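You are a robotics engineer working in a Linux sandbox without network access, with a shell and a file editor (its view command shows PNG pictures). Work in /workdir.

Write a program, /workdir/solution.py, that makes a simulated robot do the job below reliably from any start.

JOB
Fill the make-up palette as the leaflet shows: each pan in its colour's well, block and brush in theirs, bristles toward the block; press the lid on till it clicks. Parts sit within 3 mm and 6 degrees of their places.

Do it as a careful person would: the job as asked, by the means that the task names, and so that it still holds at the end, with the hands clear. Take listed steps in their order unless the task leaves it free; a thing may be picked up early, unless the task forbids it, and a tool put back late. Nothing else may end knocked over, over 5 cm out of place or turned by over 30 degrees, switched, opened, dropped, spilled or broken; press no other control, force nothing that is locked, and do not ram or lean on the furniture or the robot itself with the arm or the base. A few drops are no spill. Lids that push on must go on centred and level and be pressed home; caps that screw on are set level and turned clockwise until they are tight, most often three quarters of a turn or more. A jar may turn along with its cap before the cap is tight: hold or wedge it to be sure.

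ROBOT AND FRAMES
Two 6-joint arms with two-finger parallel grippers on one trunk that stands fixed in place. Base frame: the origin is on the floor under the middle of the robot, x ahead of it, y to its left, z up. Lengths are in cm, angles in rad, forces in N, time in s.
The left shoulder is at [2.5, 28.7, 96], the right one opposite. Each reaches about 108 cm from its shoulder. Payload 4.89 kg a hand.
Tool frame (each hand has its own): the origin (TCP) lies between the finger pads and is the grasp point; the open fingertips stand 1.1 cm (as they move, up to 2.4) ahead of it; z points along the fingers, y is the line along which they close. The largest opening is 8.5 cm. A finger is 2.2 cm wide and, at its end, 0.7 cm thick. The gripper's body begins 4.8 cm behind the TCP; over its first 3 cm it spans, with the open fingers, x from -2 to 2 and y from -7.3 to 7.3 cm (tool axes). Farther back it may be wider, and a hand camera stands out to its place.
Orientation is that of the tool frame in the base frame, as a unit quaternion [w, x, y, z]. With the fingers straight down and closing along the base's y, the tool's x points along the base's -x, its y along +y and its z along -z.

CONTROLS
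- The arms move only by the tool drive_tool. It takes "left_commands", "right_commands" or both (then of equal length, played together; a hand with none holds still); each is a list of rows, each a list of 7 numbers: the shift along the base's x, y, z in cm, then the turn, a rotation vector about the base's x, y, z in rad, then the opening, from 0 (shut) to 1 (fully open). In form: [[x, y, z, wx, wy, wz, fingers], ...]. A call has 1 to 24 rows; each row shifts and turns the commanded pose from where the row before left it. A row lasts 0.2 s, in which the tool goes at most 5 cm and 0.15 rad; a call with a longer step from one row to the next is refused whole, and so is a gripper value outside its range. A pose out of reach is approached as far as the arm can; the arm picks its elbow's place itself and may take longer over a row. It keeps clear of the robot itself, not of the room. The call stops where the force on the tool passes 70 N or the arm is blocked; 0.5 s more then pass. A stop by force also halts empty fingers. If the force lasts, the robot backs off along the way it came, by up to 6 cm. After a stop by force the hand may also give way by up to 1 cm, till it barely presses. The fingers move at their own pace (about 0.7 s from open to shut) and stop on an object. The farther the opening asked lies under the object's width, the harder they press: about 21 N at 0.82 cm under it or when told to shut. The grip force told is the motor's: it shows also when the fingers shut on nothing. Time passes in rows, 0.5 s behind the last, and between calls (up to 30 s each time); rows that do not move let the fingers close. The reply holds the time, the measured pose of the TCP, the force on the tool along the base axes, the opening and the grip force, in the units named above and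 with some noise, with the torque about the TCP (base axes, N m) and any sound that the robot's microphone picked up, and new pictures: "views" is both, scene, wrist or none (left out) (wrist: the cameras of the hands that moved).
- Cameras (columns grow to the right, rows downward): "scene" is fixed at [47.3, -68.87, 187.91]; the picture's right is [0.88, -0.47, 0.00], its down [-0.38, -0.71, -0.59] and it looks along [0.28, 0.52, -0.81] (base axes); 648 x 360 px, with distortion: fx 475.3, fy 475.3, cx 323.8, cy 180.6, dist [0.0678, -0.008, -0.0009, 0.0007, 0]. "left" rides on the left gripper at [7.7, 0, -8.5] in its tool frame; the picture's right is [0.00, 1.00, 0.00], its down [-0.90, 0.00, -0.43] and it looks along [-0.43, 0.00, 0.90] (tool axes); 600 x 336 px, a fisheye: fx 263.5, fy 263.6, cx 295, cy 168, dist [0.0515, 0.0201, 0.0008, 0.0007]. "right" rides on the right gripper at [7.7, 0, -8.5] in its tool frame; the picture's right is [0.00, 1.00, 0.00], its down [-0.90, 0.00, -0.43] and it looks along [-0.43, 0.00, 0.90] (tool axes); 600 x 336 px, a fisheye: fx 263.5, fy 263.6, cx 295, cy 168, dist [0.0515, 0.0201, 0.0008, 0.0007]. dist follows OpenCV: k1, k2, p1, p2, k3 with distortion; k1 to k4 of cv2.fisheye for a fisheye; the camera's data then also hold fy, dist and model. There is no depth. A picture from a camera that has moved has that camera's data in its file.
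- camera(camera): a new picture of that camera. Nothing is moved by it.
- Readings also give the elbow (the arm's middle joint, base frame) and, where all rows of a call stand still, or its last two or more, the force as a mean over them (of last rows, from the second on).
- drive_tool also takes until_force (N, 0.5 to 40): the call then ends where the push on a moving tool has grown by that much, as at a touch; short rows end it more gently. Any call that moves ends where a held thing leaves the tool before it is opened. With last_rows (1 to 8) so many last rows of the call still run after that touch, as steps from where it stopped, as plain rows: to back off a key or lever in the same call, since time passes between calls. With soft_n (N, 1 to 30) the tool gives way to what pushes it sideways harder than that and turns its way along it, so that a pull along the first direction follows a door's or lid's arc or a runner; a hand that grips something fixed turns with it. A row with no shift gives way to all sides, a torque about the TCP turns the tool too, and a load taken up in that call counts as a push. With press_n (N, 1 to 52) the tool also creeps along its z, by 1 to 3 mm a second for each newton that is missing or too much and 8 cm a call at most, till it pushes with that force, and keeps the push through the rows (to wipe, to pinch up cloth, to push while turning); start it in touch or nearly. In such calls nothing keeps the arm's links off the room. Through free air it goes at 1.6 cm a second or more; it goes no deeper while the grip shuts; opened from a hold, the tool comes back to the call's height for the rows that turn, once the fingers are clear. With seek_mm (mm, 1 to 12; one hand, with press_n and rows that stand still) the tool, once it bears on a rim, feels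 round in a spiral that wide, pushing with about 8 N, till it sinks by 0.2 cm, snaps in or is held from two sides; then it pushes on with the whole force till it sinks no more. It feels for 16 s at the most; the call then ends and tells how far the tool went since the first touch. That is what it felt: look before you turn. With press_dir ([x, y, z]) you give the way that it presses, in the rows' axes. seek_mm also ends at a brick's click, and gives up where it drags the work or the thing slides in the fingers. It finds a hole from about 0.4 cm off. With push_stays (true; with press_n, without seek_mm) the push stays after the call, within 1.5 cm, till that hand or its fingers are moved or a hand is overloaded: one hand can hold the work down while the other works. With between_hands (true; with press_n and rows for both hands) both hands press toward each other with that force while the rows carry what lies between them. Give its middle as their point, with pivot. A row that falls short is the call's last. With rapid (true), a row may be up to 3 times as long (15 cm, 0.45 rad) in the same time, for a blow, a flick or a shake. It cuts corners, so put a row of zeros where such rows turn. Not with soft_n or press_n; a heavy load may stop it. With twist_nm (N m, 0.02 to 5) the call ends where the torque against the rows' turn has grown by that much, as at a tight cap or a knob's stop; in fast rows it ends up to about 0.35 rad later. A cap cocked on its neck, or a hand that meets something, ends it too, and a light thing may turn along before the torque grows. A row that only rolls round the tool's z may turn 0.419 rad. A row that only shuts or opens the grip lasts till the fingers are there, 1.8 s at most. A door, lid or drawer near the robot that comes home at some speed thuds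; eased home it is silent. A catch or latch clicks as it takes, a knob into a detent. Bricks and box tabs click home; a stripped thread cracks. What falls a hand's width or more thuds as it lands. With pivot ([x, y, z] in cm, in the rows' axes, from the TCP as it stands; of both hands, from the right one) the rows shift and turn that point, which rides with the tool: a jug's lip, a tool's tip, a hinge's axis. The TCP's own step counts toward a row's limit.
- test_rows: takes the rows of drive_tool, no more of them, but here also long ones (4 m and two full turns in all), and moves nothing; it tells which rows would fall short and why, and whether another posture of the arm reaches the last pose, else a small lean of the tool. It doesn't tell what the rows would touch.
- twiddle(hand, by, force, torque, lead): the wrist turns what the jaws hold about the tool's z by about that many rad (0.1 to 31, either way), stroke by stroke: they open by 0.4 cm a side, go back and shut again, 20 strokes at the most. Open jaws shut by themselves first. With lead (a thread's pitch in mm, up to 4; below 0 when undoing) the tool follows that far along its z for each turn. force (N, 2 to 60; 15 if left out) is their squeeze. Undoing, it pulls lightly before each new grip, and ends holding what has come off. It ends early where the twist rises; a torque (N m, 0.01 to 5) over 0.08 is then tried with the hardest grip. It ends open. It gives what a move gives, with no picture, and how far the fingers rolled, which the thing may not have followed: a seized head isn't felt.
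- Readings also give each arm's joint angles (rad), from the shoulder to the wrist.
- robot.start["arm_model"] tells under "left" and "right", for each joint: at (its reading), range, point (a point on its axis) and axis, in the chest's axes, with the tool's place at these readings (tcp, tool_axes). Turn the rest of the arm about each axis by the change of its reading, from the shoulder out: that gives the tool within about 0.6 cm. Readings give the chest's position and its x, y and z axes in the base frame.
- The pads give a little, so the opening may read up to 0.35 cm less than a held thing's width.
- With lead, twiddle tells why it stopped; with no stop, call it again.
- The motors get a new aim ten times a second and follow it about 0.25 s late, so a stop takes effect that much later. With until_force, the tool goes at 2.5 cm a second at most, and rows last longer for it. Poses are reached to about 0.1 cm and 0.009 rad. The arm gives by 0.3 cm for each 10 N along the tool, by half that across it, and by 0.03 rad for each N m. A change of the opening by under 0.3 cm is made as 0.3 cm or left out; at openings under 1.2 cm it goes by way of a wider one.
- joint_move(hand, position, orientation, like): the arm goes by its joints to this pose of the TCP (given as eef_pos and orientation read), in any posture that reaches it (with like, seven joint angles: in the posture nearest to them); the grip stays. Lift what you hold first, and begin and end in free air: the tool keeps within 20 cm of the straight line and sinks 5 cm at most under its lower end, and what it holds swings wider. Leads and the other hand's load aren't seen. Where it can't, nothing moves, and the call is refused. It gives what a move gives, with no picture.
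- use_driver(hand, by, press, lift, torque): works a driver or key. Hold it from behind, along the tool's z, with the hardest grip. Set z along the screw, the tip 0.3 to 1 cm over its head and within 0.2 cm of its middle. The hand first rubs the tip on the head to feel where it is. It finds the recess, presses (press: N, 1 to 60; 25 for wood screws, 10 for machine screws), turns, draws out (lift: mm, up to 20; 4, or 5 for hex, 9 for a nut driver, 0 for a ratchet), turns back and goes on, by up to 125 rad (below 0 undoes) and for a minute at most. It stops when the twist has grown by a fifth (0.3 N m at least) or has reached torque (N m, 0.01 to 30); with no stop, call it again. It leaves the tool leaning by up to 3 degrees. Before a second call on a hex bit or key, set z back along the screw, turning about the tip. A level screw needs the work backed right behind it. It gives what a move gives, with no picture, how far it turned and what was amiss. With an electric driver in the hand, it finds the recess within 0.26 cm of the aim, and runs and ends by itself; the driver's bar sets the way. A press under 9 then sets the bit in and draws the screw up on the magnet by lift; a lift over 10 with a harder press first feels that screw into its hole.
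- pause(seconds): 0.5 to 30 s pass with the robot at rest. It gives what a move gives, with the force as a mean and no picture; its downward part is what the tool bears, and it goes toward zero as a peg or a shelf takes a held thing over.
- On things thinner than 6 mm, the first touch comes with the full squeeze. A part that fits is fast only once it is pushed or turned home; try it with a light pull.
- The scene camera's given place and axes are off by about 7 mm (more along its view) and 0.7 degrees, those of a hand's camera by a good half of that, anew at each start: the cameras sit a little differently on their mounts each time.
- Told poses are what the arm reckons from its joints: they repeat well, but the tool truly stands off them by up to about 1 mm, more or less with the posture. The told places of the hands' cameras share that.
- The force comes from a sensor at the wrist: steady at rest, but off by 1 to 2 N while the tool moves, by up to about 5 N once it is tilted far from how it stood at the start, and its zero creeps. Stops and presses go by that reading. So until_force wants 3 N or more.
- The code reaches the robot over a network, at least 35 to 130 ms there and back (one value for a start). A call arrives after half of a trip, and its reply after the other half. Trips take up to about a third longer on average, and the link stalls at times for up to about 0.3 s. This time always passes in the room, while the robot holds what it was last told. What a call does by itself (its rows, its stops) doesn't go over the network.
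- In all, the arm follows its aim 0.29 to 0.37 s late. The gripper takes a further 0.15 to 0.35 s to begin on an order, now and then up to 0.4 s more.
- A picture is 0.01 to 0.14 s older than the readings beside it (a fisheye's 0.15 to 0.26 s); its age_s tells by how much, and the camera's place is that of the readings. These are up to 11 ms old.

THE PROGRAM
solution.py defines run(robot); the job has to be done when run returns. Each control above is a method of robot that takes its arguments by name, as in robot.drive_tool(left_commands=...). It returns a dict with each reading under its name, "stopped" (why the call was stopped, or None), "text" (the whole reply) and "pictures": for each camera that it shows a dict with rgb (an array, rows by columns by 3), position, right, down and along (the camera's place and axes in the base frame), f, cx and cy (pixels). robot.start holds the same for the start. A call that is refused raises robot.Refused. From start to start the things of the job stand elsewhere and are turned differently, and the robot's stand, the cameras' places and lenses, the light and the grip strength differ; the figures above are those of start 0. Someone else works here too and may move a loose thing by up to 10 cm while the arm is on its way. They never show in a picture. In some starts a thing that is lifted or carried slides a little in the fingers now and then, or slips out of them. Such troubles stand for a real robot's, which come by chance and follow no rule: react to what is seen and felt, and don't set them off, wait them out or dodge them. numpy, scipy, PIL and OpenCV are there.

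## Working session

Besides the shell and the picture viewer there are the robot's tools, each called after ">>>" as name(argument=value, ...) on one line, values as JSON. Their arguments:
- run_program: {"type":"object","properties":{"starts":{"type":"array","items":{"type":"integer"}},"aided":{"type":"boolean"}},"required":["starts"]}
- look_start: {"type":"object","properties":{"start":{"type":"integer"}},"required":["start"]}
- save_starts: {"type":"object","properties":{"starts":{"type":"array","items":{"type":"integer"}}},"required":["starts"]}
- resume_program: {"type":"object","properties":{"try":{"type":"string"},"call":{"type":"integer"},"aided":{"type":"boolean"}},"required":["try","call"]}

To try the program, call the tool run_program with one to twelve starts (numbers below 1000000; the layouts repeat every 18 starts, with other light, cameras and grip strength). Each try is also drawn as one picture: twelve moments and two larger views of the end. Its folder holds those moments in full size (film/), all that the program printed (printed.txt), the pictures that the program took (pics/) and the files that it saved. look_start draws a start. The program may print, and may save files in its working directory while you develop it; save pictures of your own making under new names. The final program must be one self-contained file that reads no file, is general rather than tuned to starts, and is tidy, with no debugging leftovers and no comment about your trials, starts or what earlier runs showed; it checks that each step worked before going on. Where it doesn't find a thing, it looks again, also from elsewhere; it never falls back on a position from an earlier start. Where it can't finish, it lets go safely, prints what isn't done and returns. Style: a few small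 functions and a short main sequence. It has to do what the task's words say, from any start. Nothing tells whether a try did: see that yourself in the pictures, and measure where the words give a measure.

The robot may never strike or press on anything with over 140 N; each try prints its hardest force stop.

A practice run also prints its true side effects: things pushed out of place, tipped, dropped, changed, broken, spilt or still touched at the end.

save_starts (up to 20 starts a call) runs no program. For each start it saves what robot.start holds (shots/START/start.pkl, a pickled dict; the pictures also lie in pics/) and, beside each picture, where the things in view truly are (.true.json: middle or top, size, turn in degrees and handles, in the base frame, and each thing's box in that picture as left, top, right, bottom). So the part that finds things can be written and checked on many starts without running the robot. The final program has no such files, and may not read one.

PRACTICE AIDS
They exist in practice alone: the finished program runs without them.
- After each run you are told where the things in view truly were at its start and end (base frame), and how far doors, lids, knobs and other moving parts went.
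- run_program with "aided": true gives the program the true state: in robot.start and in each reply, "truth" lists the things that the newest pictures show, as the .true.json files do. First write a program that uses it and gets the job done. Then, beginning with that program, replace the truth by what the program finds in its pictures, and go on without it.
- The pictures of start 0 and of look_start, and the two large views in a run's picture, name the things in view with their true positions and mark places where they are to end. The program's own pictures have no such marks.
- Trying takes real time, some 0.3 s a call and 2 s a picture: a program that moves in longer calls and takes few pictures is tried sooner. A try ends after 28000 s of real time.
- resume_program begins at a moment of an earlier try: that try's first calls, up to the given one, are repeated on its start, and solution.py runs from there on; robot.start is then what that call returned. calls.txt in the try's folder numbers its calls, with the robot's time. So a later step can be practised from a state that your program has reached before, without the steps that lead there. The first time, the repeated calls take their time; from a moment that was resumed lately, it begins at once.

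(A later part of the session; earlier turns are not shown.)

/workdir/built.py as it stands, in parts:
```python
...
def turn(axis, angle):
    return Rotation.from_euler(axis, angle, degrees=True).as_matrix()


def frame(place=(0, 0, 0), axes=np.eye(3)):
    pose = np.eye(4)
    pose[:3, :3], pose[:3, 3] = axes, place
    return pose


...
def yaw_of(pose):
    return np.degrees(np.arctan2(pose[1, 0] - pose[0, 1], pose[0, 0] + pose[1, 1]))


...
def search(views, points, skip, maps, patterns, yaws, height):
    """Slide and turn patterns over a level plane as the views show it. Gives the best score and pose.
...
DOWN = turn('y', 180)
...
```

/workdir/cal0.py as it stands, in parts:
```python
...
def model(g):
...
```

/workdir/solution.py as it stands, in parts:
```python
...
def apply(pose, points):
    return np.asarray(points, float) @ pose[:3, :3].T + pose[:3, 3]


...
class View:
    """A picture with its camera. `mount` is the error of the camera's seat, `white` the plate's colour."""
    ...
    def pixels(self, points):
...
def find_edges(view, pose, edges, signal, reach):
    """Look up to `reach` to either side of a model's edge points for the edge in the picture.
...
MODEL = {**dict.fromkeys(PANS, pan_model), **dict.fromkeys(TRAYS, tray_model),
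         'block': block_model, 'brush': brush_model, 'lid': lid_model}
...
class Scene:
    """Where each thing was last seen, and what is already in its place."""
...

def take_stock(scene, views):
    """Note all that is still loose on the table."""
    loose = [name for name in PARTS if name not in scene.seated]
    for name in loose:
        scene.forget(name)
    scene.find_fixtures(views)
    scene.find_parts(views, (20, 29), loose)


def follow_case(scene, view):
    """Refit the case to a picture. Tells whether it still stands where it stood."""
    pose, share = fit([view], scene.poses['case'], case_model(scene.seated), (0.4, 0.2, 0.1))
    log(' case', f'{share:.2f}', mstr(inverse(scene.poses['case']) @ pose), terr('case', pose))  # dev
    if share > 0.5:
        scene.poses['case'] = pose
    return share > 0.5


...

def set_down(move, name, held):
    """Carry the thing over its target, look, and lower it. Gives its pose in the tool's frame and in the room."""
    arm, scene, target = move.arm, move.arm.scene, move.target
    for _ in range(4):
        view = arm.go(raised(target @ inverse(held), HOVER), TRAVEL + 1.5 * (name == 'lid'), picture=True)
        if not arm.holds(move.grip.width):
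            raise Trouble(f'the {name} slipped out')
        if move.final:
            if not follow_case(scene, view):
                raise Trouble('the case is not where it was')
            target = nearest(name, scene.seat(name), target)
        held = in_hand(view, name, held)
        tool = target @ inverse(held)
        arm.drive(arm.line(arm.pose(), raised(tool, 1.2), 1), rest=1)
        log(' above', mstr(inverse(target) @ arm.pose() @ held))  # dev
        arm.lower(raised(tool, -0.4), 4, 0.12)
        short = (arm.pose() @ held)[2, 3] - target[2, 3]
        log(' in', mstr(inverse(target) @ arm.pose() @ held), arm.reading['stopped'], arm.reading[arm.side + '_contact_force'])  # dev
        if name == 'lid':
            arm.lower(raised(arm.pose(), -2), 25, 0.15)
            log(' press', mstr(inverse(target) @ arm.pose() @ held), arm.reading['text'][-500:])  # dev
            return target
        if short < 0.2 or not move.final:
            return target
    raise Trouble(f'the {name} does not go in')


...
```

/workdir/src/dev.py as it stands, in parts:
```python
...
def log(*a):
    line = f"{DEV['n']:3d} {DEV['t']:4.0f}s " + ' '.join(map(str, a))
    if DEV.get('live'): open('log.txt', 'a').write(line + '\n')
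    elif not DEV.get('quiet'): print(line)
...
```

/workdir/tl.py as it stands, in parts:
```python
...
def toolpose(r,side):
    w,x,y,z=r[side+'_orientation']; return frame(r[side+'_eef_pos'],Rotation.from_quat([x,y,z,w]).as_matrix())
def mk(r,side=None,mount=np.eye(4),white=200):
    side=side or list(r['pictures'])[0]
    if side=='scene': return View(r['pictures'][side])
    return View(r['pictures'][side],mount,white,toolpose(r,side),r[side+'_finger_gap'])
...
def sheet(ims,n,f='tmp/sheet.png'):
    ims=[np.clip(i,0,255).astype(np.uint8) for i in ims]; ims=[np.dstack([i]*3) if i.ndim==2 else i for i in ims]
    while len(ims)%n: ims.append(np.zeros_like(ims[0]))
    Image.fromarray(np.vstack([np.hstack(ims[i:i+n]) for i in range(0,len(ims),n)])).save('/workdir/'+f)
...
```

```bash
cd /workdir && cat > lg.py <<'EOF'
import sys,re,glob
def brief(f,pat=None):
    out=[];cur=''
    for l in open(f):
        m=re.match(r'\s*(\d+)\s+(\d+)s (.*)',l.rstrip())
        if not m: cur+=' '+l.strip()[:150]; continue
        n,t,x=m.groups(); x=x.strip(); w=x.split()[0]
        nums=re.findall(r'-?\d+\.?\d*',x)
        if w=='MOVE': out.append(cur); cur=f'{n} {t}s '+x[5:]
        elif w=='in': cur+=f' in{nums[2]}'
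        elif w=='press': cur+=f' press{nums[2]}'
        elif w=='down' and abs(float(nums[2]))>.1: cur+=f' down{nums[2]}'
        elif w=='gap': cur+=f' g{nums[0]}'
        elif w=='held': cur+=f' h{nums[0]}'
        elif w=='case' and float(nums[0])<.8: cur+=f' case{nums[0]}'
        elif w=='sits': cur+=' sits '+' '.join(nums[:3])
        elif w in('TROUBLE','short','HEARD','Traceback','NOTE'): cur+=' !'+x.replace('TROUBLE ','')[:90]
        elif w=='keep' and 'leaflet' in x: cur+=' [survey]'
        elif w=='part' and x.endswith('-'): cur+=' -'+x.split()[1]
    out.append(cur)
    return [o for o in out if not pat or re.search(pat,o)]
if __name__=='__main__':
    for f in sorted(glob.glob(f'runs/{sys.argv[1]}/log.txt')):
        print('==',f); print('\n'.join(brief(f,sys.argv[2] if len(sys.argv)>2 else None)))
EOF
python3 lg.py '012*'
```

```text
== runs/012_start0/log.txt
 case0.75 [survey]
18 49s black L30/-11>-1c1.3 g2.81 h0.90 in0.47 h0.80 in0.35 h0.95 in0.46 h0.95 in0.41 !the black does not go in
38 116s brown R0/7>59c2.6 relay -white g2.81 h0.62 in0.02
48 140s brown L25/-31>-1c0.8 g2.81 h0.95 in0.49 h1.00 in0.47 h0.93 in0.49 h0.95 in0.49 !the brown does not go in
69 189s beige L20/-21>-1c0.6 g2.81 h0.98 in0.12 sits 0.86 0.05 2.1
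78 211s white R0/-37>29c2.5 relay -orange g2.83 h0.90 in1.31
88 235s white L15/-61>-1c0.8
90 242s white L15/-59>-1c0.8
91 245s white L14/-60>-1c0.8 g2.81 h0.69 in-0.1 sits 0.70 0.12 0.1
100 264s pink L20/-9>-1c0.6 g2.81 h1.00 in0.04 sits 0.98 0.04 0.1
109 284s red L10/10>-1c0.6 g2.81 h0.98 in0.07 sits 1.00 0.02 0.6
118 304s orange R0/7>29c2.3 relay g2.81 h0.81 in1.32
128 327s orange L10/-61>-1c0.7
130 335s orange L10/-60>-1c0.7 g2.81 h0.98 in0.04 sits 0.66 0.18 0.8
139 355s yellow L5/-13>-1c4.2 g2.11 !the fingers did not get round the yellow
145 367s purple L10/-0>-1c0.4 g2.81 h0.85 in0.45 h0.90 in0.44 h0.93 in0.43 h0.90 in0.43 !the purple does not go in
165 412s blue L0/94>-1c0.5 g2.81 h0.80 in0.48 h0.88 in0.48 h0.83 in0.52 h0.80 in0.44 !the blue does not go in
185 460s teal L0/9>-1c0.1 g2.83 h0.76 in0.49 h0.78 in0.51 h0.76 in0.51 h0.73 in0.49 !the teal does not go in
205 504s green L30/-21>-1c1.2 g2.81 h0.92 in0.38 h1.00 in0.37 h0.97 in0.48 h1.00 in0.45 !the green does not go in
225 550s brush R25/84>-1c1.3 g1.01 h0.64 in0.07 sits 0.98 0.05 0.2
235 577s block L35/-35>-1c1.7 g3.79 h0.67 in0.38 h0.19 in0.26 h0.32 in0.25 h0.32 in0.23 !the block does not go in [survey]
263 647s black L30/-13>-1c1.3 g2.81 h0.85 in0.48 h0.88 in0.5 h0.88 in0.48 h0.87 in0.46 !the black does not go in
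284 713s brown L25/-30>-1c1.1 g2.81 h0.82 in0.37 h0.95 in0.41 h0.97 in0.5 h1.00 in0.42 !the brown does not go in
304 760s yellow L15/76>-1c1.1 -teal -yellow !the yellow is not where it was
305 765s purple L10/1>-1c0.4 g2.81 h0.85 in0.43 h0.93 in0.46 h0.88 in0.52 h0.88 in0.09 sits 1.00 0.04 0.6
323 804s blue L0/94>-1c0.8 g2.81 h0.88 in0.45 h0.88 in0.46 h0.88 in0.39 h0.90 in0.46 !the blue does not go in
343 852s teal L0/10>-1c0.1 g2.81 h0.78 in0.54 h0.85 in0.45 h0.81 in0.51 h0.81 in0.52 !the teal does not go in
363 896s green L35/-20>-1c1.5 g2.81 h0.98 in0.52 h0.97 in0.5 h1.00 in0.41 h0.97 in0.37 !the green does not go in
383 942s block L35/-37>-1c1.8 g3.79 h0.72 in0.32 h0.34 in0.2 sits 0.54 0.04 2.0 [survey]
402 987s black L30/-13>-1c2.8 g2.81 h0.85 in0.38 h0.88 in0.46 h0.88 in0.45 h0.95 in0.42 !the black does not go in
423 1048s brown L25/-31>-1c1.1 g2.81 h0.97 in0.39 h0.98 in0.5 h0.93 in0.42 h0.97 in0.38 !the brown does not go in
443 1094s yellow L15/77>-1c1.1 -teal -yellow !the yellow is not where it was
444 1099s blue L0/94>-1c0.8 g2.81 h0.76 in0.44 h0.80 in0.44 h0.85 in0.42 h0.88 in0.46 !the blue does not go in
464 1146s teal L-0/12>-1c0.1 g2.81 h0.74 in0.49 h0.86 in0.43 h0.86 in0.53 h0.81 in0.44 !the teal does not go in
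484 1189s green L35/-20>-1c1.5 g2.81 h0.93 in0.44 h0.95 in0.36 h0.97 in0.35 h1.00 in0.43 !the green does not go in
== runs/012_start1/log.txt
 case0.73 [survey]
18 49s black L15/-12>1c0.5 -block g2.81 h0.67 in0.37 h0.71 in0.06 sits 1.00 0.01 0.2
30 96s brown R15/-65>1c1.0 g2.81 h0.80 in0.03 sits 1.00 0.09 0.1
40 121s beige L5/48>1c0.7 g2.81 h0.76 in0.5 h0.65 in0.06 sits 0.89 0.06 0.3
53 151s white L20/-76>1c1.0 g2.81 h0.95 in0.47 h1.00 in0.07 sits 1.00 0.05 0.3
65 178s pink R-0/-9>1c0.2 g2.81 h0.97 in0.4 h1.00 in0.06 sits 0.98 0.05 0.9
78 206s red L0/-78>1c0.9 g2.81 h0.85 in0.39 h0.85 in0.03 sits 1.00 0.03 0.0
91 238s orange R10/-22>1c0.7 g2.81 h1.00 in0.06 sits 1.00 0.01 1.0
101 262s yellow L-0/2>1c0.4 g2.81 h0.85 in0.46 h0.95 in0.44 h0.97 in0.04 sits 0.95 0.05 0.2
117 298s purple R-0/-1>1c0.1 g2.83 h0.78 in0.4 h0.74 in0.06 sits 1.00 0.01 0.3
130 328s blue L0/11>1c0.5 -teal g2.81 h0.74 in0.43 h0.74 in0.46 h0.73 in0.43 h0.90 in0.42 !the blue does not go in
151 376s teal L0/0>1c0.1 g2.81 h0.74 in0.54 h0.78 in0.47 h0.82 in0.46 h0.90 in0.48 !the teal does not go in
171 417s green R20/-4>1c0.6 g2.81 h0.93 in0.07 sits 1.00 0.06 0.2
181 443s brush R0/84>1c0.5 g0.99 h1.00 in0.06 sits 0.88 0.10 0.1
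190 464s block L25/6>1c2.4 g3.8 h0.63 in0.05 sits 0.94 0.30 0.9 !the block does not sit in its place [survey]
207 505s blue L-0/12>1c0.5 -teal g2.81 h0.84 in0.42 h0.73 in0.05 sits 1.00 0.03 0.3
220 550s teal L-0/0>1c0.4 g2.81 h1.10 in0.04 sits 1.00 0.02 0.2
229 569s block R5/0>1c1.1
231 578s block R26/71>1c6.1[tw-20 ro0] relay
232 582s block R5/2>1c1.1 -block !the block is not where it was [survey]
241 609s block R5/1>1c1.1 g3.8 h0.45 in0.79 h0.23 in0.67 h0.47 in0.54 h0.42 in0.52 !the block does not go in
== runs/012_start3/log.txt
 case0.73 [survey]
18 47s black L5/45>-3c0.3 g2.81 h0.75 in0.07 sits 1.00 0.06 0.2
27 88s brown R0/65>57c2.4 relay g2.81 h0.50 in0.
37 112s brown L5/-33>-3c0.4 -brown !the brown is not where it was
39 120s beige L0/9>-3c0.1 g2.81 h0.60 in0.53 h0.63 in0.43 h0.60 in0.55 h0.73 in0.08 sits 0.80 0.04 0.5
57 157s white L0/14>-3c0.5 -purple g2.81 h0.53 in0.51 h0.45 in0.52 h0.65 in0.06 sits 1.00 0.06 0.2
72 188s pink L5/-7>-3c0.2 g2.81 h0.71 in0.45 h0.74 in0.06 sits 0.82 0.04 0.6
84 213s red L-0/9>-3c0.4 -block g2.81 h0.61 in0.45 h0.58 in0.04 sits 1.00 0.06 0.4
96 238s orange L25/-44>-3c1.1 g2.81 h0.93 in0.49 h0.95 in0.47 h0.95 in0.08 sits 1.00 0.06 1.1
111 270s yellow L30/19>-3c4.0 g2.84 h0.93 in0.42 h0.93 in0.04 sits 0.86 0.04 1.0
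123 295s purple L0/-1>-3c0.2 g2.81 h0.73 in0.08 sits 1.00 0.00 0.5
132 315s blue L0/11>-3c0.4 -teal g2.81 h0.77 in0.41 h0.74 in0.46 h0.74 in0.49 h0.83 in0.52 !the blue does not go in
152 357s teal L0/2>-3c0.0 g2.81 h0.73 in0.52 h0.73 in0.5 h0.76 in0.49 h0.80 in0.52 !the teal does not go in
172 396s green R20/30>27c2.2 relay g2.81 h0.82 in0.02
182 420s green L0/-63>-3c0.2 g2.81 h0.72 in0.39 h0.74 in0.09 sits 1.00 0.05 0.5
195 448s brush R15/-5>27c8.1w relay g7.21 h0.95 in0.04
205 473s brush L0/-63>-3c0.2 g1.0 h0.96 in0.08 sits 0.95 0.04 0.4
215 497s block L10/0>-3c2.5 g3.76 h0.39 in0.25 h0.10 in0.06 sits 0.83 0.06 1.7 [survey]
234 541s brown L5/-32>-3c0.5 g2.81 h0.52 in0.08 sits 1.00 0.04 0.5
244 575s blue L0/11>-3c0.4 -teal g2.81 h0.83 in0.45 h0.81 in0.04 sits 1.00 0.02 0.7
256 600s teal L-0/2>-3c0.3 g2.81 h0.81 in0.4 h0.83 in0.07 sits 1.00 0.04 0.3
268 624s lid L0/-83>-93c0.8 g1.0 h0.87 in0.14 !HEARD snap press0.02 right_finger_gap: 8.48 right_finger_force: 0.1 right_joint angles: [-0.326, -0.117, 0.0, 2.164, 2.047, 1.569, -0.326] right_elbow: [1.6, -39.81, 138.2] left joints allow a turn about the tool's z of: [1.571, -4.363] chest position: [0.01, 0.01, 96.02] chest axes: [[1.0, 0.0, 0.0], [0.0, 1.0, 0.0], [0.0, 0.0, 1.0]] heard: snap stopped in row 10 (left hand): the force on the tool changed by as much as was asked; the commanded pose now lies on the row's line, as far along as t sits 0.96 0.03 0.2
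== runs/012_start7/log.txt
 case0.73 [survey]
18 49s black L5/-3>0c0.2 g2.81 h0.83 in0.4 h0.90 in0.47 h0.93 in0.07 sits 1.00 0.05 0.5
33 102s brown L5/17>0c0.7 -orange g2.81 h0.82 in0.02 sits 1.00 0.04 0.2
42 123s beige L0/102>0c0.7 g2.81 h0.70 in0.07 sits 0.70 0.01 0.1
51 144s white L25/-48>0c1.1 g2.81 h1.00 in0.53 h1.00 in0.5 h1.00 in0.39 h0.95 in0.51 !the white does not go in
71 190s pink L0/-8>0c0.1 -green g2.81 h0.81 in0.39 h0.74 in0.47 h0.81 in0.08 sits 0.95 0.06 0.1
86 221s red L0/9>0c0.3 -block g2.81 h0.76 in0.01 sits 1.00 0.06 0.6
95 240s orange L15/-2>0c0.7 -brush g2.81 h1.00 in0.43 h1.00 in0.06 sits 1.00 0.05 0.3
107 266s yellow L0/3>0c0.4 g2.81 h0.75 in0.03 sits 1.00 0.05 0.9
116 284s purple L0/1>0c0.2 g2.81 h0.71 in0.46 h0.78 in0.51 h0.83 in0.52 h0.83 in0.45 !the purple does not go in
136 327s blue L20/7>0c0.4 g2.81 h0.93 in0.43 h0.93 in0.44 h1.00 in0.47 h1.00 in0.45 !the blue does not go in
156 370s teal L0/2>0c0.1 g2.81 h0.93 in0.49 h0.82 in0.44 h0.80 in0.44 h0.80 in0.44 !the teal does not go in
176 411s green L5/12>0c0.3 g2.81 h0.76 in0.09 sits 0.98 0.10 0.3
185 431s brush R20/86>0c0.9 g1.0 h0.71 in0.87 h0.64 in0.85 h0.75 in0.85 h0.67 in0.06 sits 0.93 0.05 0.1
204 471s block L5/5>0c1.1 g3.77 h0.32 in0.41 h0.21 in0.39 h0.39 in0.35 h0.43 in0.32 !the block does not go in [survey]
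232 538s white L25/-48>0c1.2 g2.81 h0.98 in0.61 h1.00 in0.11 sits 0.89 0.06 0.4
245 582s purple L0/1>0c0.2 g2.81 h0.83 in0.47 h0.81 in0.45 h0.80 in0.45 h0.79 in0.5 !the purple does not go in
265 625s blue L20/7>0c0.4 g2.81 h0.90 in0.51 h0.88 in0.37 h0.95 in0.45 h0.95 in0.48 !the blue does not go in
285 668s teal L-0/2>0c0.4 g2.81 h0.93 in0.53 h0.93 in0.45 h0.90 in0.44 h0.90 in0.48 !the teal does not go in
305 709s block L5/8>0c1.1 g3.77 h0.35 in0.35 h0.24 in0.15 sits 0.94 0.07 0.4 [survey]
324 752s purple L-0/2>0c0.2 g2.81 h0.80 in0.42 h0.83 in0.04 sits 1.00 0.02 0.3
337 793s blue L20/7>0c0.7 g2.81 h0.97 in0.47 h0.90 in0.41 h0.93 in0.39 h0.88 in0.41 !the blue does not go in
357 836s teal L0/2>0c0.4 g2.81 h0.90 in0.5 h0.88 in0.44 h0.93 in0.45 h0.93 in0.47 !the teal does not go in
```

```bash
cd /workdir && cat > rp.py <<'EOF'
from tl import *
import tl,os,re
def load(run):
    d=f'/workdir/runs/{run}'; f=open(d+'/calls.pkl','rb'); C=[]
    while True:
        try: C.append(pickle.load(f))
        except EOFError: break
    pics=sorted(glob.glob(d+'/pics/*.png'),key=lambda p:int(os.path.basename(p).split('_')[0]))
    pics=[p for p in pics if not os.path.basename(p).startswith('000')]; i=0
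    for n,(name,kw,r) in enumerate(C):
        for k,p in r['pictures'].items():
            if n==0: p['file']=f'{d}/pics/000_{k}.png'
            else:
                p['file']=pics[i]; i+=1; assert p['file'].endswith(k+'.png'),(n,k,p['file'])
    return C
def full(r):
    for p in r['pictures'].values():
        if p['rgb'] is None: p['rgb']=np.array(Image.open(p['file']).convert('RGB'))
    return r
class Done(BaseException): pass
class Replay:
    class Refused(Exception): pass
    def __init__(s,C,upto=10**9): s.C=C; s.i=0; s.start=full(C[0][2]); s.upto=min(upto,len(C)-1)
    def __getattr__(s,name):
        def call(**kw):
            s.i+=1
            if s.i>s.upto: raise Done()
            return full(s.C[s.i][2])
        return call
def source(run):
    """the run's own program as a module dict"""
    g={}; exec(compile(open(f'/workdir/runs/{run}/solution.py').read(),'sol','exec'),g); return g
def harvest(run,funcs,upto=10**9):
    """replay the run's own program; record the arguments and results of some functions"""
    import copy
    g=source(run); g['DEV']['quiet']=True; out=[]
    def wrapf(name,f):
        def w(*a,**k):
            rec=dict(f=name,n=g['DEV']['n'],truth=dict(g['DEV']['truth']),args=[pack(x) for x in a]); out.append(rec)
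            r=f(*a,**k); rec['res']=pack(r); rec['after']=[pack(x) for x in a if type(x).__name__=='Scene']; return r
        return w
    def pack(x):
        t=type(x).__name__
        if t=='View': return dict(view=1,lens={**x.lens,'rgb':None},mount=x.mount.copy(),white=x.white,tool=x.tool,gap=x.gap)
        if t=='Scene': return dict(scene=1,poses={k:v.copy() for k,v in x.poses.items()},seated=set(x.seated),height=x.height)
        if t=='Move': return dict(move=1,side=x.arm.side,grip=x.grip._asdict(),source=x.source,target=x.target,final=x.final,scene=pack(x.arm.scene))
        if t=='Arm': return x.side
        if isinstance(x,np.ndarray): return x.copy()
        if isinstance(x,list): return [pack(y) for y in x]
        return x
    for n in funcs: g[n]=wrapf(n,g[n])
    try: g['run'](Replay(load(run),upto))
    except Done: pass
    return out
def unview(d):
    return View({**d['lens'],'rgb':np.array(Image.open(d['lens']['file']).convert('RGB'))},d['mount'],d['white'],d['tool'],d['gap'])
def unscene(d):
    s=Scene(); s.poses=dict(d['poses']); s.seated=set(d['seated']); s.height=d['height']; return s
def draw(v,items,c,r=45,k=4,text=''):
    M=np.array([[-k,0,k*(r+c[0])],[0,-k,k*(r+c[1])]],float); im=cv2.warpAffine(v.rgb,M,(2*r*k,2*r*k),flags=cv2.INTER_CUBIC).clip(0,255).astype(np.uint8)
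    for px,col in items:
        for p in px: cv2.circle(im,tuple(np.round((M@[*p,1])*8).astype(int)),9,col,-1,cv2.LINE_AA,3)
    cv2.putText(im,text,(3,14),0,.5,(255,255,0),1)
    return im
def modelpx(v,pose,model): return np.vstack([v.pixels(apply(pose,e[:,:3])) for e,_ in model(v,pose)])
def foundpx(v,pose,model,reach=.1): return np.vstack([find_edges(v,pose,e,s,reach)[1] for e,s in model(v,pose)])
if __name__=='__main__':
    for run in sys.argv[1:]:
        pickle.dump(harvest(run,['in_hand','follow_case','sits','aim','take_stock','set_down','take']),open(f'data/h{run}.pkl','wb'))
EOF
time (OMP_NUM_THREADS=1 python3 rp.py 012_start0 012_start1 & OMP_NUM_THREADS=1 python3 rp.py 012_start3 012_start7; wait)
cat > t16.py <<'EOF'
from rp import *
ims=[]
for run,ns in (('012_start3',(44,137,157,62)),('012_start7',(121,141,161,56)),('012_start0',(23,150,170,190))):
    H=pickle.load(open(f'data/h{run}.pkl','rb'))
    for n in ns:
        h=min((h for h in H if h['f']=='in_hand'),key=lambda h:abs(h['n']-n)); v=unview(h['args'][0]); name=h['args'][1]; pose=v.tool@h['res']
        ims.append(draw(v,[(modelpx(v,pose,MODEL[name]),(0,255,0)),(foundpx(v,pose,MODEL[name],.2),(255,0,0))],v.pixels(apply(pose,[0,0,1])),r=50,k=3,text=f"{run[4:]} {h['n']} {name}"))
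sheet(ims,4)
EOF
python3 t16.py
```

```text
The palette is filled and shut.
Not in place: blue, teal, lid
Not in place: black, brown, yellow, blue, teal, green, lid
Not in place: block, lid
real	2m22.058s
user	4m17.949s
sys	0m2.541s
```

View /workdir/tmp/sheet.png

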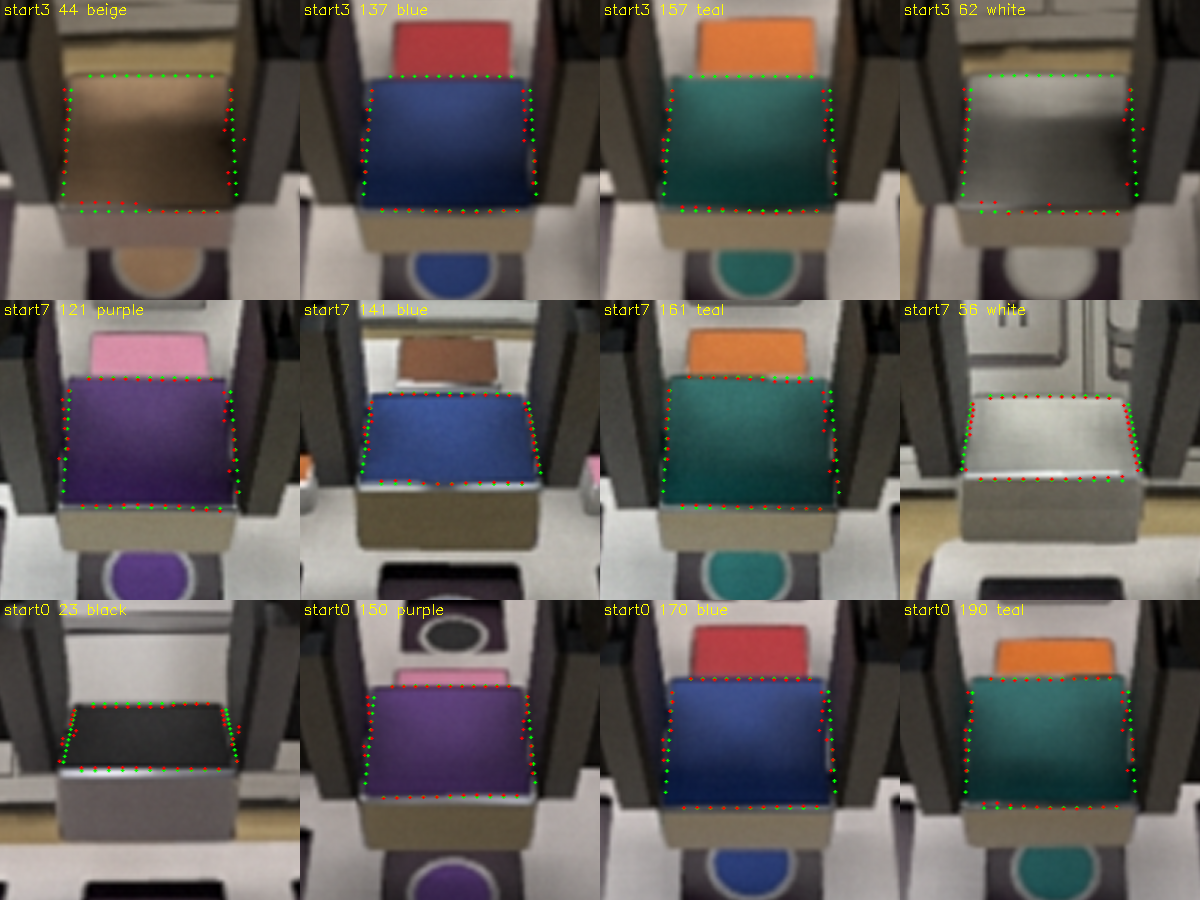

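```bash
cd /workdir && cat > t17.py <<'EOF'
from rp import *
for run in sys.argv[1:]:
    C=load(run); L=open(f'runs/{run}/log.txt').read().split('\n'); name=''
    for i,l in enumerate(L):
        w=l.split()
        if len(w)>3 and w[2]=='MOVE': name=w[3]+' '+w[4]
        if len(w)>3 and w[2]=='held': hd=re.findall(r'\[(.*?)\]',l)
        if len(w)>3 and w[2]=='in':
            n=int(w[0]); r=C[n][2]; r0=C[n-1][2]; side='left' if 'left_commands' in C[n][1] else 'right'
            R=toolpose(r,side)[:3,:3]; yaw=yaw_of(toolpose(r,side)@frame(axes=DOWN)); Z=turn('z',-yaw)
            F=Z@(np.array(r[side+'_contact_force'])-r0[side+'_contact_force']); T=Z@(np.array(r[side+'_torque'])-r0[side+'_torque'])
            print(n,name,'in',re.findall(r'\[(.*?)\]',l)[0],'F',F.round(1),'T',T.round(2),'E',hd[2])
EOF
python3 t17.py 012_start7 | head -50; python3 - <<'EOF'
from rp import *
C=load('012_start7'); print(C[123][2]['text'])
EOF
```

```text
25 black L5/-3>0c0.2 in  0.02 -0.03  0.4  F [-0.8 -0.   0.8] T [0.03 0.03 0.03] E -0.09 -0.   -0.  
28 black L5/-3>0c0.2 in 0.07 0.02 0.47 F [-0.4 -0.   0.8] T [ 0.   -0.07 -0.01] E -0.15  0.06 -0.02
31 black L5/-3>0c0.2 in -0.05 -0.05  0.07 F [-0.2 -0.2  0.5] T [-0.01 -0.02  0.  ] E -0.16  0.02 -0.06
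40 brown L5/17>0c0.7 in -0.01 -0.06  0.02 F [-0.3 -0.3  0.6] T [ 0.05 -0.07  0.01] E -0.03  0.02 -0.1 
49 beige L0/102>0c0.7 in  0.06 -0.06  0.07 F [ 0.9 -0.1  0.8] T [0.   0.11 0.  ] E -0.09  0.07 -0.07
58 white L25/-48>0c1.1 in -0.06  0.03  0.53 F [0.  0.4 1. ] T [-0.06  0.13 -0.02] E -0.28  0.03 -0.05
61 white L25/-48>0c1.1 in -0.04  0.04  0.5  F [-1.  -0.3  1. ] T [ 0.02 -0.01  0.03] E -0.14  0.08 -0.07
64 white L25/-48>0c1.1 in -0.03 -0.02  0.39 F [-0.3  0.6 -0.5] T [-0.06 -0.04 -0.02] E -0.22  0.11 -0.01
67 white L25/-48>0c1.1 in  0.06 -0.04  0.51 F [-0.1 -0.3  0.5] T [ 0.    0.05 -0.01] E -0.13  0.02 -0.08
78 pink L0/-8>0c0.1 in -0.04 -0.07  0.39 F [-1.1  0.5 -0.2] T [-0.07 -0.02 -0.01] E -0.1  -0.   -0.01
81 pink L0/-8>0c0.1 in  0.07 -0.02  0.47 F [-0.8 -0.9  0.8] T [ 0.06 -0.05  0.  ] E -0.1  -0.   -0.03
84 pink L0/-8>0c0.1 in  0.   -0.06  0.08 F [-0.3  0.1  0.1] T [-0.03 -0.04  0.01] E -0.13 -0.    0.02
93 red L0/9>0c0.3 in  0.04 -0.01  0.01 F [-0.7  0.   0.6] T [-0.03 -0.03  0.01] E -0.1   0.04  0.01
102 orange L15/-2>0c0.7 in -0.02 -0.03  0.43 F [-0.5 -0.  -0.6] T [-0.02 -0.09 -0.02] E -0.12  0.02 -0.04
105 orange L15/-2>0c0.7 in  0.02 -0.03  0.06 F [0.5 0.  1.9] T [-0.02  0.08  0.03] E -0.01  0.03 -0.07
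114 yellow L0/3>0c0.4 in -0.04  0.01  0.03 F [0.  0.  1.6] T [0.02 0.04 0.  ] E -0.07  0.09 -0.03
123 purple L0/1>0c0.2 in -0.05 -0.02  0.46 F [ 0.  -0.2  0.4] T [-0.02  0.03  0.  ] E -0.1   0.04 -0.03
126 purple L0/1>0c0.2 in -0.01 -0.01  0.51 F [-0.2  0.4  0.4] T [-0.05 -0.04 -0.02] E -0.19  0.04 -0.02
129 purple L0/1>0c0.2 in 0.05 0.02 0.52 F [-0.4 -0.1  1.5] T [ 0.02 -0.04  0.  ] E -0.13  0.03 -0.02
132 purple L0/1>0c0.2 in -0.03 -0.01  0.45 F [-0.7 -0.4  0.7] T [ 0.04 -0.04 -0.02] E -0.14 -0.   -0.03
143 blue L20/7>0c0.4 in -0.02 -0.02  0.43 F [-0.3 -0.1  0.7] T [-0.06 -0.03 -0.02] E -0.1   0.04 -0.04
146 blue L20/7>0c0.4 in 0.02 0.02 0.44 F [ 0.1 -0.1  1. ] T [-0.06  0.05 -0.02] E -0.1   0.04 -0.04
149 blue L20/7>0c0.4 in -0.   -0.04  0.47 F [-1.2 -0.4  0.8] T [ 0.04 -0.04  0.03] E -0.11  0.02  0.03
152 blue L20/7>0c0.4 in -0.01 -0.01  0.45 F [-1.1  0.5 -0.5] T [-0.04 -0.13 -0.01] E -0.15  0.07 -0.05
163 teal L0/2>0c0.1 in  0.03 -0.04  0.49 F [-0.2  0.4  0.8] T [-0.06  0.1  -0.02] E -0.12  0.03 -0.02
166 teal L0/2>0c0.1 in -0.06 -0.07  0.44 F [-0.1 -0.9  0.9] T [ 0.12  0.07 -0.01] E -0.17  0.09 -0.03
169 teal L0/2>0c0.1 in -0.02  0.04  0.44 F [ 0.3 -0.4  1. ] T [0.01 0.1  0.  ] E -0.08  0.    0.01
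172 teal L0/2>0c0.1 in -0.06  0.01  0.44 F [-1.3 -0.2  1. ] T [ 0.02 -0.09 -0.01] E -0.18  0.04  0.02
183 green L5/12>0c0.3 in -0.07 -0.03  0.09 F [-0.5  0.   1.1] T [-0.02 -0.07 -0.01] E -0.11 -0.02 -0.01
193 brush R20/86>0c0.9 in 0.04 0.03 0.87 F [ 0.4 -0.4  0.3] T [0.05 0.03 0.02] E  0.08  0.05 -0.1 
196 brush R20/86>0c0.9 in -0.07  0.01  0.85 F [ 0.5 -0.2  0.5] T [0.   0.02 0.01] E  0.13  0.05 -0.1 
199 brush R20/86>0c0.9 in -0.04  0.04  0.85 F [-0.1 -0.1  0.6] T [0. 0. 0.] E  0.12  0.11 -0.11
202 brush R20/86>0c0.9 in -0.02 -0.02  0.06 F [0.  0.1 0.9] T [-0.02  0.01  0.  ] E  0.06  0.14 -0.1 
212 block L5/5>0c1.1 in  0.01 -0.    0.41 F [ 0.3 -0.7  0.8] T [0.11 0.03 0.  ] E -0.44 -0.   -0.01
215 block L5/5>0c1.1 in -0.03  0.01  0.39 F [-0.5  0.1  1.1] T [-0.02  0.01  0.  ] E -0.31 -0.05  0.01
218 block L5/5>0c1.1 in 0.01 0.05 0.35 F [ 0.1 -0.  -0.3] T [0.01 0.03 0.01] E -0.89  0.02 -0.03
221 block L5/5>0c1.1 in  0.03 -0.09  0.32 F [-0.2 -0.   0.2] T [-0.01 -0.02 -0.01] E -0.87 -0.01 -0.09
240 white L25/-48>0c1.2 in 0.05 0.   0.61 F [-0.5  0.5  1. ] T [-0.07 -0.07 -0.04] E -0.23  0.08 -0.05
243 white L25/-48>0c1.2 in -0.09  0.05  0.11 F [-0.7 -0.4  1.5] T [ 0.02 -0.05  0.03] E -0.19  0.09 -0.08
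252 purple L0/1>0c0.2 in -0.   -0.02  0.47 F [-0.1 -0.1  1.1] T [-0.03  0.03  0.01] E -0.12  0.03 -0.05
255 purple L0/1>0c0.2 in -0.02 -0.03  0.45 F [-1.1 -0.6 -0.4] T [-0.01 -0.02  0.02] E -0.11 -0.02 -0.02
258 purple L0/1>0c0.2 in -0.03 -0.    0.45 F [-0.3 -0.7  0. ] T [ 0.04 -0.01  0.  ] E -0.09  0.03  0.  
261 purple L0/1>0c0.2 in 0.05 0.02 0.5  F [ 0.1 -0.1  1.2] T [0.   0.02 0.01] E -0.14 -0.    0.01
272 blue L20/7>0c0.4 in -0.    0.02  0.51 F [-0.6 -0.5  0. ] T [ 0.09 -0.05  0.01] E -0.08 -0.02 -0.04
275 blue L20/7>0c0.4 in -0.05 -0.02  0.37 F [-1.5  0.3  0.1] T [-0.07  0.04 -0.01] E -0.13  0.04  0.03
278 blue L20/7>0c0.4 in 0.03 0.01 0.45 F [-0.8 -0.   0.4] T [-0.03 -0.01 -0.01] E -0.18  0.1   0.04
281 blue L20/7>0c0.4 in 0.01 0.02 0.48 F [-0.2  0.3 -0.1] T [-0.04 -0.04 -0.02] E -0.21  0.09 -0.01
292 teal L-0/2>0c0.4 in  0.05 -0.06  0.53 F [ 0.1 -0.1  0.8] T [0.02 0.02 0.  ] E -0.17 -0.02  0.01
295 teal L-0/2>0c0.4 in -0.05 -0.02  0.45 F [-0.3 -0.5  0.4] T [ 0.03  0.02 -0.01] E -0.14  0.09  0.03
298 teal L-0/2>0c0.4 in -0.03  0.01  0.44 F [-1.2  0.5  1.1] T [-0.09 -0.12  0.  ] E -0.14 -0.01 -0.04
time_s: 299.7
left_eef_pos: [84.38, 13.88, 78.1]
left_orientation: [0.007, 0.002, 1.0, -0.002]
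left_contact_force: [0.2, -0.7, 0.8]
left_torque: [0.05, 0.08, 0.01]
left_finger_gap: 2.81
left_finger_force: 24.3
left_joint angles: [0.183, 1.018, 0.0, 0.979, 2.011, 1.569, 0.178]
left_elbow: [41.41, 34.8, 118.38]
right_eef_pos: [48.16, -42.03, 96.02]
right_orientation: [-0.002, 0.001, 1.0, 0.003]
right_contact_force: [-0.2, 0.0, 0.2]
right_torque: [0.01, -0.04, 0.01]
right_finger_gap: 8.51
right_finger_force: 0.1
right_joint angles: [-0.326, -0.113, 0.0, 2.159, 2.042, 1.567, -0.325]
right_elbow: [1.69, -39.81, 138.19]
left joints allow a turn about the tool's z of: [3.142, -2.793]
chest position: [-0.01, 0.0, 96.0]
chest axes: [[1.0, 0.0, 0.0], [0.0, 1.0, 0.0], [0.0, 0.0, 1.0]]
stopped in row 10 (left hand): the force on the tool changed by as much as was asked; the commanded pose now lies on the row's line, as far along as the tool got
```

```bash
cd /workdir && ls runs | tr '\n' ' '; sed -n '/^def run/,$p' runs/005_start7/solution.py | cut -c1-220; cut -c1-200 runs/005_start7/printed.txt | head -50
```

```text
002_start0 003_start2 004_start7 005_start7 006_start7 007_start7 008_start0 008_start2 008_start4 008_start6 009_start1 009_start10 009_start11 009_start12 009_start13 009_start14 009_start15 009_start3 009_start5 009_start7 009_start8 009_start9 010_start16 010_start17 011_start0 011_start1 011_start3 011_start7 012_start0 012_start1 012_start3 012_start7 def run(robot):
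    b=Bot(robot); h='left'
    T={t['name']:t for t in robot.start['truth']}
    R=toolR(0,0)
    b.move(h,[88,15,84],R)
    for i in range(4):
        b.move(h,[88,15,84],R,quiet=True); b.move(h,[88,15,82.5],R,step=0.5)
    b.move(h,[88,15,82.5],R,tail=5)
    for i in range(6):
        b.move(h,[88+.02*i,15+.02*i,84],R,quiet=True); b.move(h,[88+.02*i,15+.02*i,82.5],R,step=0.5)
    for i in range(8):
        b.move(h,[88.1,15.1,82.4-.1*i],R)
    c=np.array([88.36,14.69]); a=np.radians(-89.6); Rc=np.array([[np.cos(a),-np.sin(a)],[np.sin(a),np.cos(a)]])
    for n,(i,j),off in [('teal',(1,-1),(0,0)),('red',(2,0),(0.1,0)),('yellow',(0,0),(0,0.12)),('blue',(2,-1),(0.2,0)),('black',(3,1),(0,0.22)),('beige',(1,1),(.15,.15))]:
        t=T[n+' pan']; p=np.array(t['centre']); yaw=(t['yaw']+45)%90-45; z0=t['foot_top_z'][0]
        print('=====',n,off)
        R=toolR(yaw,0)
        b.move(h,[p[0],p[1],82],R,g=0.5)
        b.move(h,[p[0],p[1],z0+.65+2.36],R,step=2,tail=1); b.snap(h,n+'0')
        b.move(h,b.cmd[h][0],g=0,tail=3)
        b.move(h,[p[0],p[1],82],R,tail=1); b.snap(h,n+'1')
        w=c+Rc@[-9.4+4.4*i,4.4*j]+off
        R=toolR(0.4,0)
        b.move(h,[*w,82],R)
        b.move(h,[*w,75.2+.65+2.36+.3],R,step=2,tail=1); b.snap(h,n+'2')
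        b.move(h,[*w,75.2+.65+2.36-1.0],R,step=.1,until_force=4)
        r=robot.pause(seconds=.5); print(r['left_eef_pos'],r['left_contact_force'],[t for t in r['truth'] if t['name'] in (n+' pan','palette case')])
        b.move(h,b.cmd[h][0]-[0,0,.6],R,step=.1,until_force=12)
        b.snap(h,n+'3')
        b.move(h,b.cmd[h][0],g=0.42,tail=3)
        b.move(h,[*w,82],R,tail=1); r=b.snap(h,n+'4')
        print([t for t in r['truth'] if t['name'] in (n+' pan','palette case')])
move left [88. 15. 84.] err [-0.13  0.06 -0.1 ] rot [ 0.     0.004 -0.002] t 3.2 F [-0.6, -0.4, -0.3] T [0.06, -0.1, 0.01] gap 8.51 0.0  []
move left [88.  15.  82.5] err [-0.07  0.07 -0.03] rot [0. 0. 0.] t 5.4 F [-0.1, -0.2, 0.4] T [0.03, -0.03, 0.01] gap 8.51 0.1  []
move left [88.  15.  82.5] err [-0.07  0.05 -0.09] rot [0.    0.002 0.   ] t 7.5 F [0.1, -0.4, 0.1] T [0.06, 0.0, 0.01] gap 8.51 0.0  []
move left [88.  15.  82.5] err [-0.08  0.05 -0.07] rot [0.    0.002 0.   ] t 9.7 F [-0.2, -0.8, 0.1] T [0.13, -0.03, 0.01] gap 8.51 0.0  []
move left [88.  15.  82.5] err [-0.07  0.06 -0.09] rot [0. 0. 0.] t 11.9 F [0.5, -0.2, 1.1] T [0.05, 0.07, 0.0] gap 8.51 0.1  []
move left [88.  15.  82.5] err [-0.06  0.06 -0.07] rot [0. 0. 0.] t 13.8 F [0.4, -0.3, 0.5] T [0.05, 0.05, 0.01] gap 8.51 0.1  []
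move left [88.  15.  82.5] err [-0.07  0.05 -0.05] rot [0. 0. 0.] t 15.9 F [0.5, -0.6, -0.2] T [0.08, 0.06, 0.01] gap 8.51 0.1  []
move left [88.02 15.02 82.5 ] err [-0.05  0.06 -0.06] rot [0.    0.002 0.   ] t 18.2 F [0.3, -0.4, 0.7] T [0.05, 0.04, 0.0] gap 8.51 0.0  []
move left [88.04 15.04 82.5 ] err [-0.08  0.04 -0.05] rot [0. 0. 0.] t 20.4 F [0.3, -0.4, 0.4] T [0.05, 0.05, 0.01] gap 8.51 0.1  []
move left [88.06 15.06 82.5 ] err [-0.04  0.08 -0.11] rot [0.    0.002 0.   ] t 22.5 F [0.3, -0.1, 0.4] T [0.0, 0.03, 0.01] gap 8.51 0.2  []
move left [88.08 15.08 82.5 ] err [-0.08  0.08 -0.05] rot [0. 0. 0.] t 24.7 F [0.5, -0.4, 0.7] T [0.06, 0.08, 0.01] gap 8.51 0.1  []
move left [88.1 15.1 82.5] err [-0.05  0.06 -0.1 ] rot [0.    0.002 0.   ] t 26.9 F [0.2, -0.3, 0.4] T [0.04, 0.02, 0.02] gap 8.51 0.0  []
move left [88.1 15.1 82.4] err [-0.07  0.05 -0.09] rot [0. 0. 0.] t 27.7 F [-0.1, -0.6, 0.7] T [0.09, -0.01, 0.02] gap 8.51 0.0  []
move left [88.1 15.1 82.3] err [-0.08  0.04 -0.07] rot [0. 0. 0.] t 28.6 F [0.0, -0.3, 0.6] T [0.05, -0.01, 0.01] gap 8.51 0.1  []
move left [88.1 15.1 82.2] err [-0.07  0.05 -0.09] rot [0. 0. 0.] t 29.5 F [0.0, -0.2, 0.1] T [0.03, -0.01, 0.01] gap 8.51 0.0  []
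move left [88.1 15.1 82.1] err [-0.08  0.05 -0.1 ] rot [0. 0. 0.] t 30.4 F [-0.3, -0.6, -0.2] T [0.08, -0.06, 0.01] gap 8.51 0.1  []
move left [88.1 15.1 82. ] err [-0.08  0.05 -0.06] rot [0. 0. 0.] t 31.4 F [-0.1, -0.2, -0.4] T [0.03, -0.03, 0.01] gap 8.51 0.1  []
move left [88.1 15.1 81.9] err [-0.08  0.06 -0.01] rot [0. 0. 0.] t 32.3 F [-0.1, -0.4, 0.3] T [0.06, -0.02, 0.02] gap 8.51 0.1  []
move left [88.1 15.1 81.8] err [-0.05  0.05 -0.06] rot [0. 0. 0.] t 33.2 F [0.1, -0.2, 0.8] T [0.02, 0.02, 0.02] gap 8.51 0.1  []
move left [88.1 15.1 81.7] err [-0.06  0.05 -0.07] rot [0. 0. 0.] t 34.0 F [0.0, -0.4, 0.7] T [0.05, -0.01, 0.01] gap 8.51 0.1  []
===== teal (0, 0)
move left [81.1 38.2 82. ] err [ 0.01  0.01 -0.08] rot [ 0.    -0.002 -0.001] t 37.0 F [0.0, -0.7, -0.1] T [0.1, -0.01, 0.0] gap 4.25 0.0  []
move left [81.1  38.2  77.41] err [-0.02  0.09 -0.05] rot [-0.002 -0.002 -0.001] t 39.4 F [-0.2, -0.5, -0.2] T [0.08, -0.04, 0.01] gap 4.25 0.1  []
move left [81.1  38.2  77.41] err [-0.02  0.09 -0.04] rot [-0.002 -0.002 -0.001] t 41.3 F [-0.4, -0.7, 0.0] T [0.09, -0.06, 0.02] gap 2.81 30.9  []
move left [81.1 38.2 82. ] err [-0.04  0.08 -0.13] rot [-0.002 -0.002 -0.001] t 42.6 F [0.2, -0.8, 0.2] T [0.12, 0.02, -0.01] gap 2.81 30.4  []
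move left [83.93 19.66 82.  ] err [-0.04  0.04 -0.13] rot [0.002 0.    0.001] t 44.3 F [-0.3, 0.2, -0.5] T [-0.03, -0.03, -0.01] gap 2.81 30.8  []
move left [83.93 19.66 78.51] err [-0.04  0.07 -0.09] rot [0.002 0.    0.001] t 45.6 F [0.4, -0.7, 0.1] T [0.1, 0.06, 0.01] gap 2.81 30.9  []
move left [83.93 19.66 77.21] err [-0.03  0.    0.85] rot [ 0.     0.    -0.001] t 47.6 F [0.2, -1.8, 0.1] T [0.04, -0.08, -0.01] gap 2.81 30.6 stopped in row 7 (left hand): the force on the tool chan
[83.89, 19.7, 78.13] [-0.4, -0.5, 0.0] [{'name': 'palette case', 'centre': [88.4, 14.6, 75.0], 'size': [24.4, 15.2, 2.0], 'yaw': -90.0, 'tilt': 0, 'foot_top_z': [74.0, 76.0]}, {'name': 'teal pan', 'ce
move left [83.9  19.66 77.46] err [-0.01 -0.01  0.24] rot [ 0.002 -0.002  0.001] t 50.5 F [-1.1, -0.4, 3.5] T [0.03, -0.04, 0.01] gap 2.81 30.8  []
move left [83.9  19.66 77.46] err [0.01 0.02 0.07] rot [ 0.002 -0.002  0.001] t 52.4 F [-0.7, -0.7, 0.5] T [0.07, -0.09, 0.0] gap 3.59 0.0  []
move left [83.93 19.66 82.  ] err [-0.03  0.04  0.07] rot [ 0.002 -0.002  0.001] t 53.7 F [-0.2, 0.0, 0.0] T [0.0, -0.02, -0.01] gap 3.59 0.1  []
[{'name': 'palette case', 'centre': [88.4, 14.6, 75.0], 'size': [24.4, 15.2, 2.0], 'yaw': -90.0, 'tilt': 0, 'foot_top_z': [74.0, 76.0]}, {'name': 'teal pan', 'centre': [84.0, 19.7, 75.4], 'size': [2.8
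===== red (0.1, 0)
move left [86.9 38.2 82. ] err [-0.05  0.04  0.04] rot [-0.004 -0.    -0.001] t 55.5 F [-0.4, -0.6, -0.2] T [0.1, -0.07, 0.01] gap 4.29 0.0  []
move left [86.9  38.2  77.41] err [0.03 0.05 0.01] rot [-0.002 -0.002 -0.001] t 56.9 F [-0.1, -0.3, 0.4] T [0.04, -0.01, 0.01] gap 4.29 0.0  []
move left [86.9  38.2  77.41] err [0.   0.07 0.03] rot [-0.002 -0.002 -0.001] t 58.9 F [0.2, -0.1, 0.4] T [0.01, 0.04, 0.01] gap 2.81 31.2  []
move left [86.9 38.2 82. ] err [-0.02  0.05  0.06] rot [-0.002 -0.002 -0.001] t 60.1 F [-0.3, -0.7, -0.3] T [0.09, -0.05, -0.02] gap 2.81 30.4  []
move left [88.46 15.29 82.  ] err [-0.02 -0.03  0.09] rot [ 0.    -0.004  0.001] t 62.1 F [-0.2, -0.2, 0.1] T [0.02, -0.03, 0.0] gap 2.81 30.7  []
move left [88.46 15.29 78.51] err [0.   0.03 0.05] rot [-0.002 -0.002  0.001] t 63.4 F [0.4, -0.7, 0.3] T [0.1, 0.06, 0.01] gap 2.81 30.3  []
move left [88.46 15.29 77.21] err [0.   0.01 0.98] rot [-0.002 -0.002  0.001] t 65.5 F [-0.3, -0.3, 1.4] T [0.03, 0.01, 0.0] gap 2.81 30.9 stopped in row 8 (left hand): the force on the tool changed  
[88.46, 15.3, 78.19] [-0.2, -0.3, 0.4] [{'name': 'palette case', 'centre': [88.4, 14.6, 75.0], 'size': [24.4, 15.2, 2.0], 'yaw': -90.0, 'tilt': 0, 'foot_top_z': [74.0, 76.0]}, {'name': 'red pan', 'cen
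move left [88.46 15.3  77.59] err [-0.02 -0.03  0.56] rot [-0.002 -0.006  0.001] t 68.5 F [-4.0, 0.3, 11.0] T [0.02, -0.02, -0.05] gap 2.81 30.8  []
move left [88.46 15.3  77.59] err [-0.02 -0.05  0.16] rot [-0.002 -0.002  0.001] t 71.0 F [-0.3, -0.4, 0.8] T [0.05, -0.04, 0.01] gap 3.59 0.0  []
move left [88.46 15.29 82.  ] err [-0.03  0.01 -0.01] rot [-0.002 -0.002  0.001] t 72.3 F [0.2, -0.1, 0.3] T [0.01, 0.03, -0.02] gap 3.59 0.1  []
[{'name': 'palette case', 'centre': [88.4, 14.6, 75.0], 'size': [24.4, 15.2, 2.0], 'yaw': -90.0, 'tilt': 0, 'foot_top_z': [74.0, 76.0]}, {'name': 'red pan', 'centre': [88.5, 15.3, 75.4], 'size': [2.8,
===== yellow (0, 0.12)
move left [75.3 44.8 82. ] err [-0.03  0.07 -0.02] rot [-0.002 -0.006 -0.004] t 74.9 F [0.1, -0.4, 0.4] T [0.08, 0.0, -0.01] gap 4.29 0.1  []
move left [75.3  44.8  77.41] err [-0.05  0.01 -0.01] rot [ 0.    -0.004 -0.004] t 76.3 F [0.3, -0.3, 0.3] T [0.04, 0.04, 0.0] gap 4.29 0.0  []
move left [75.3  44.8  77.41] err [-0.02  0.05  0.01] rot [ 0.    -0.004 -0.004] t 78.5 F [0.4, -0.6, 0.8] T [0.1, 0.06, 0.0] gap 2.81 31.3  []
```

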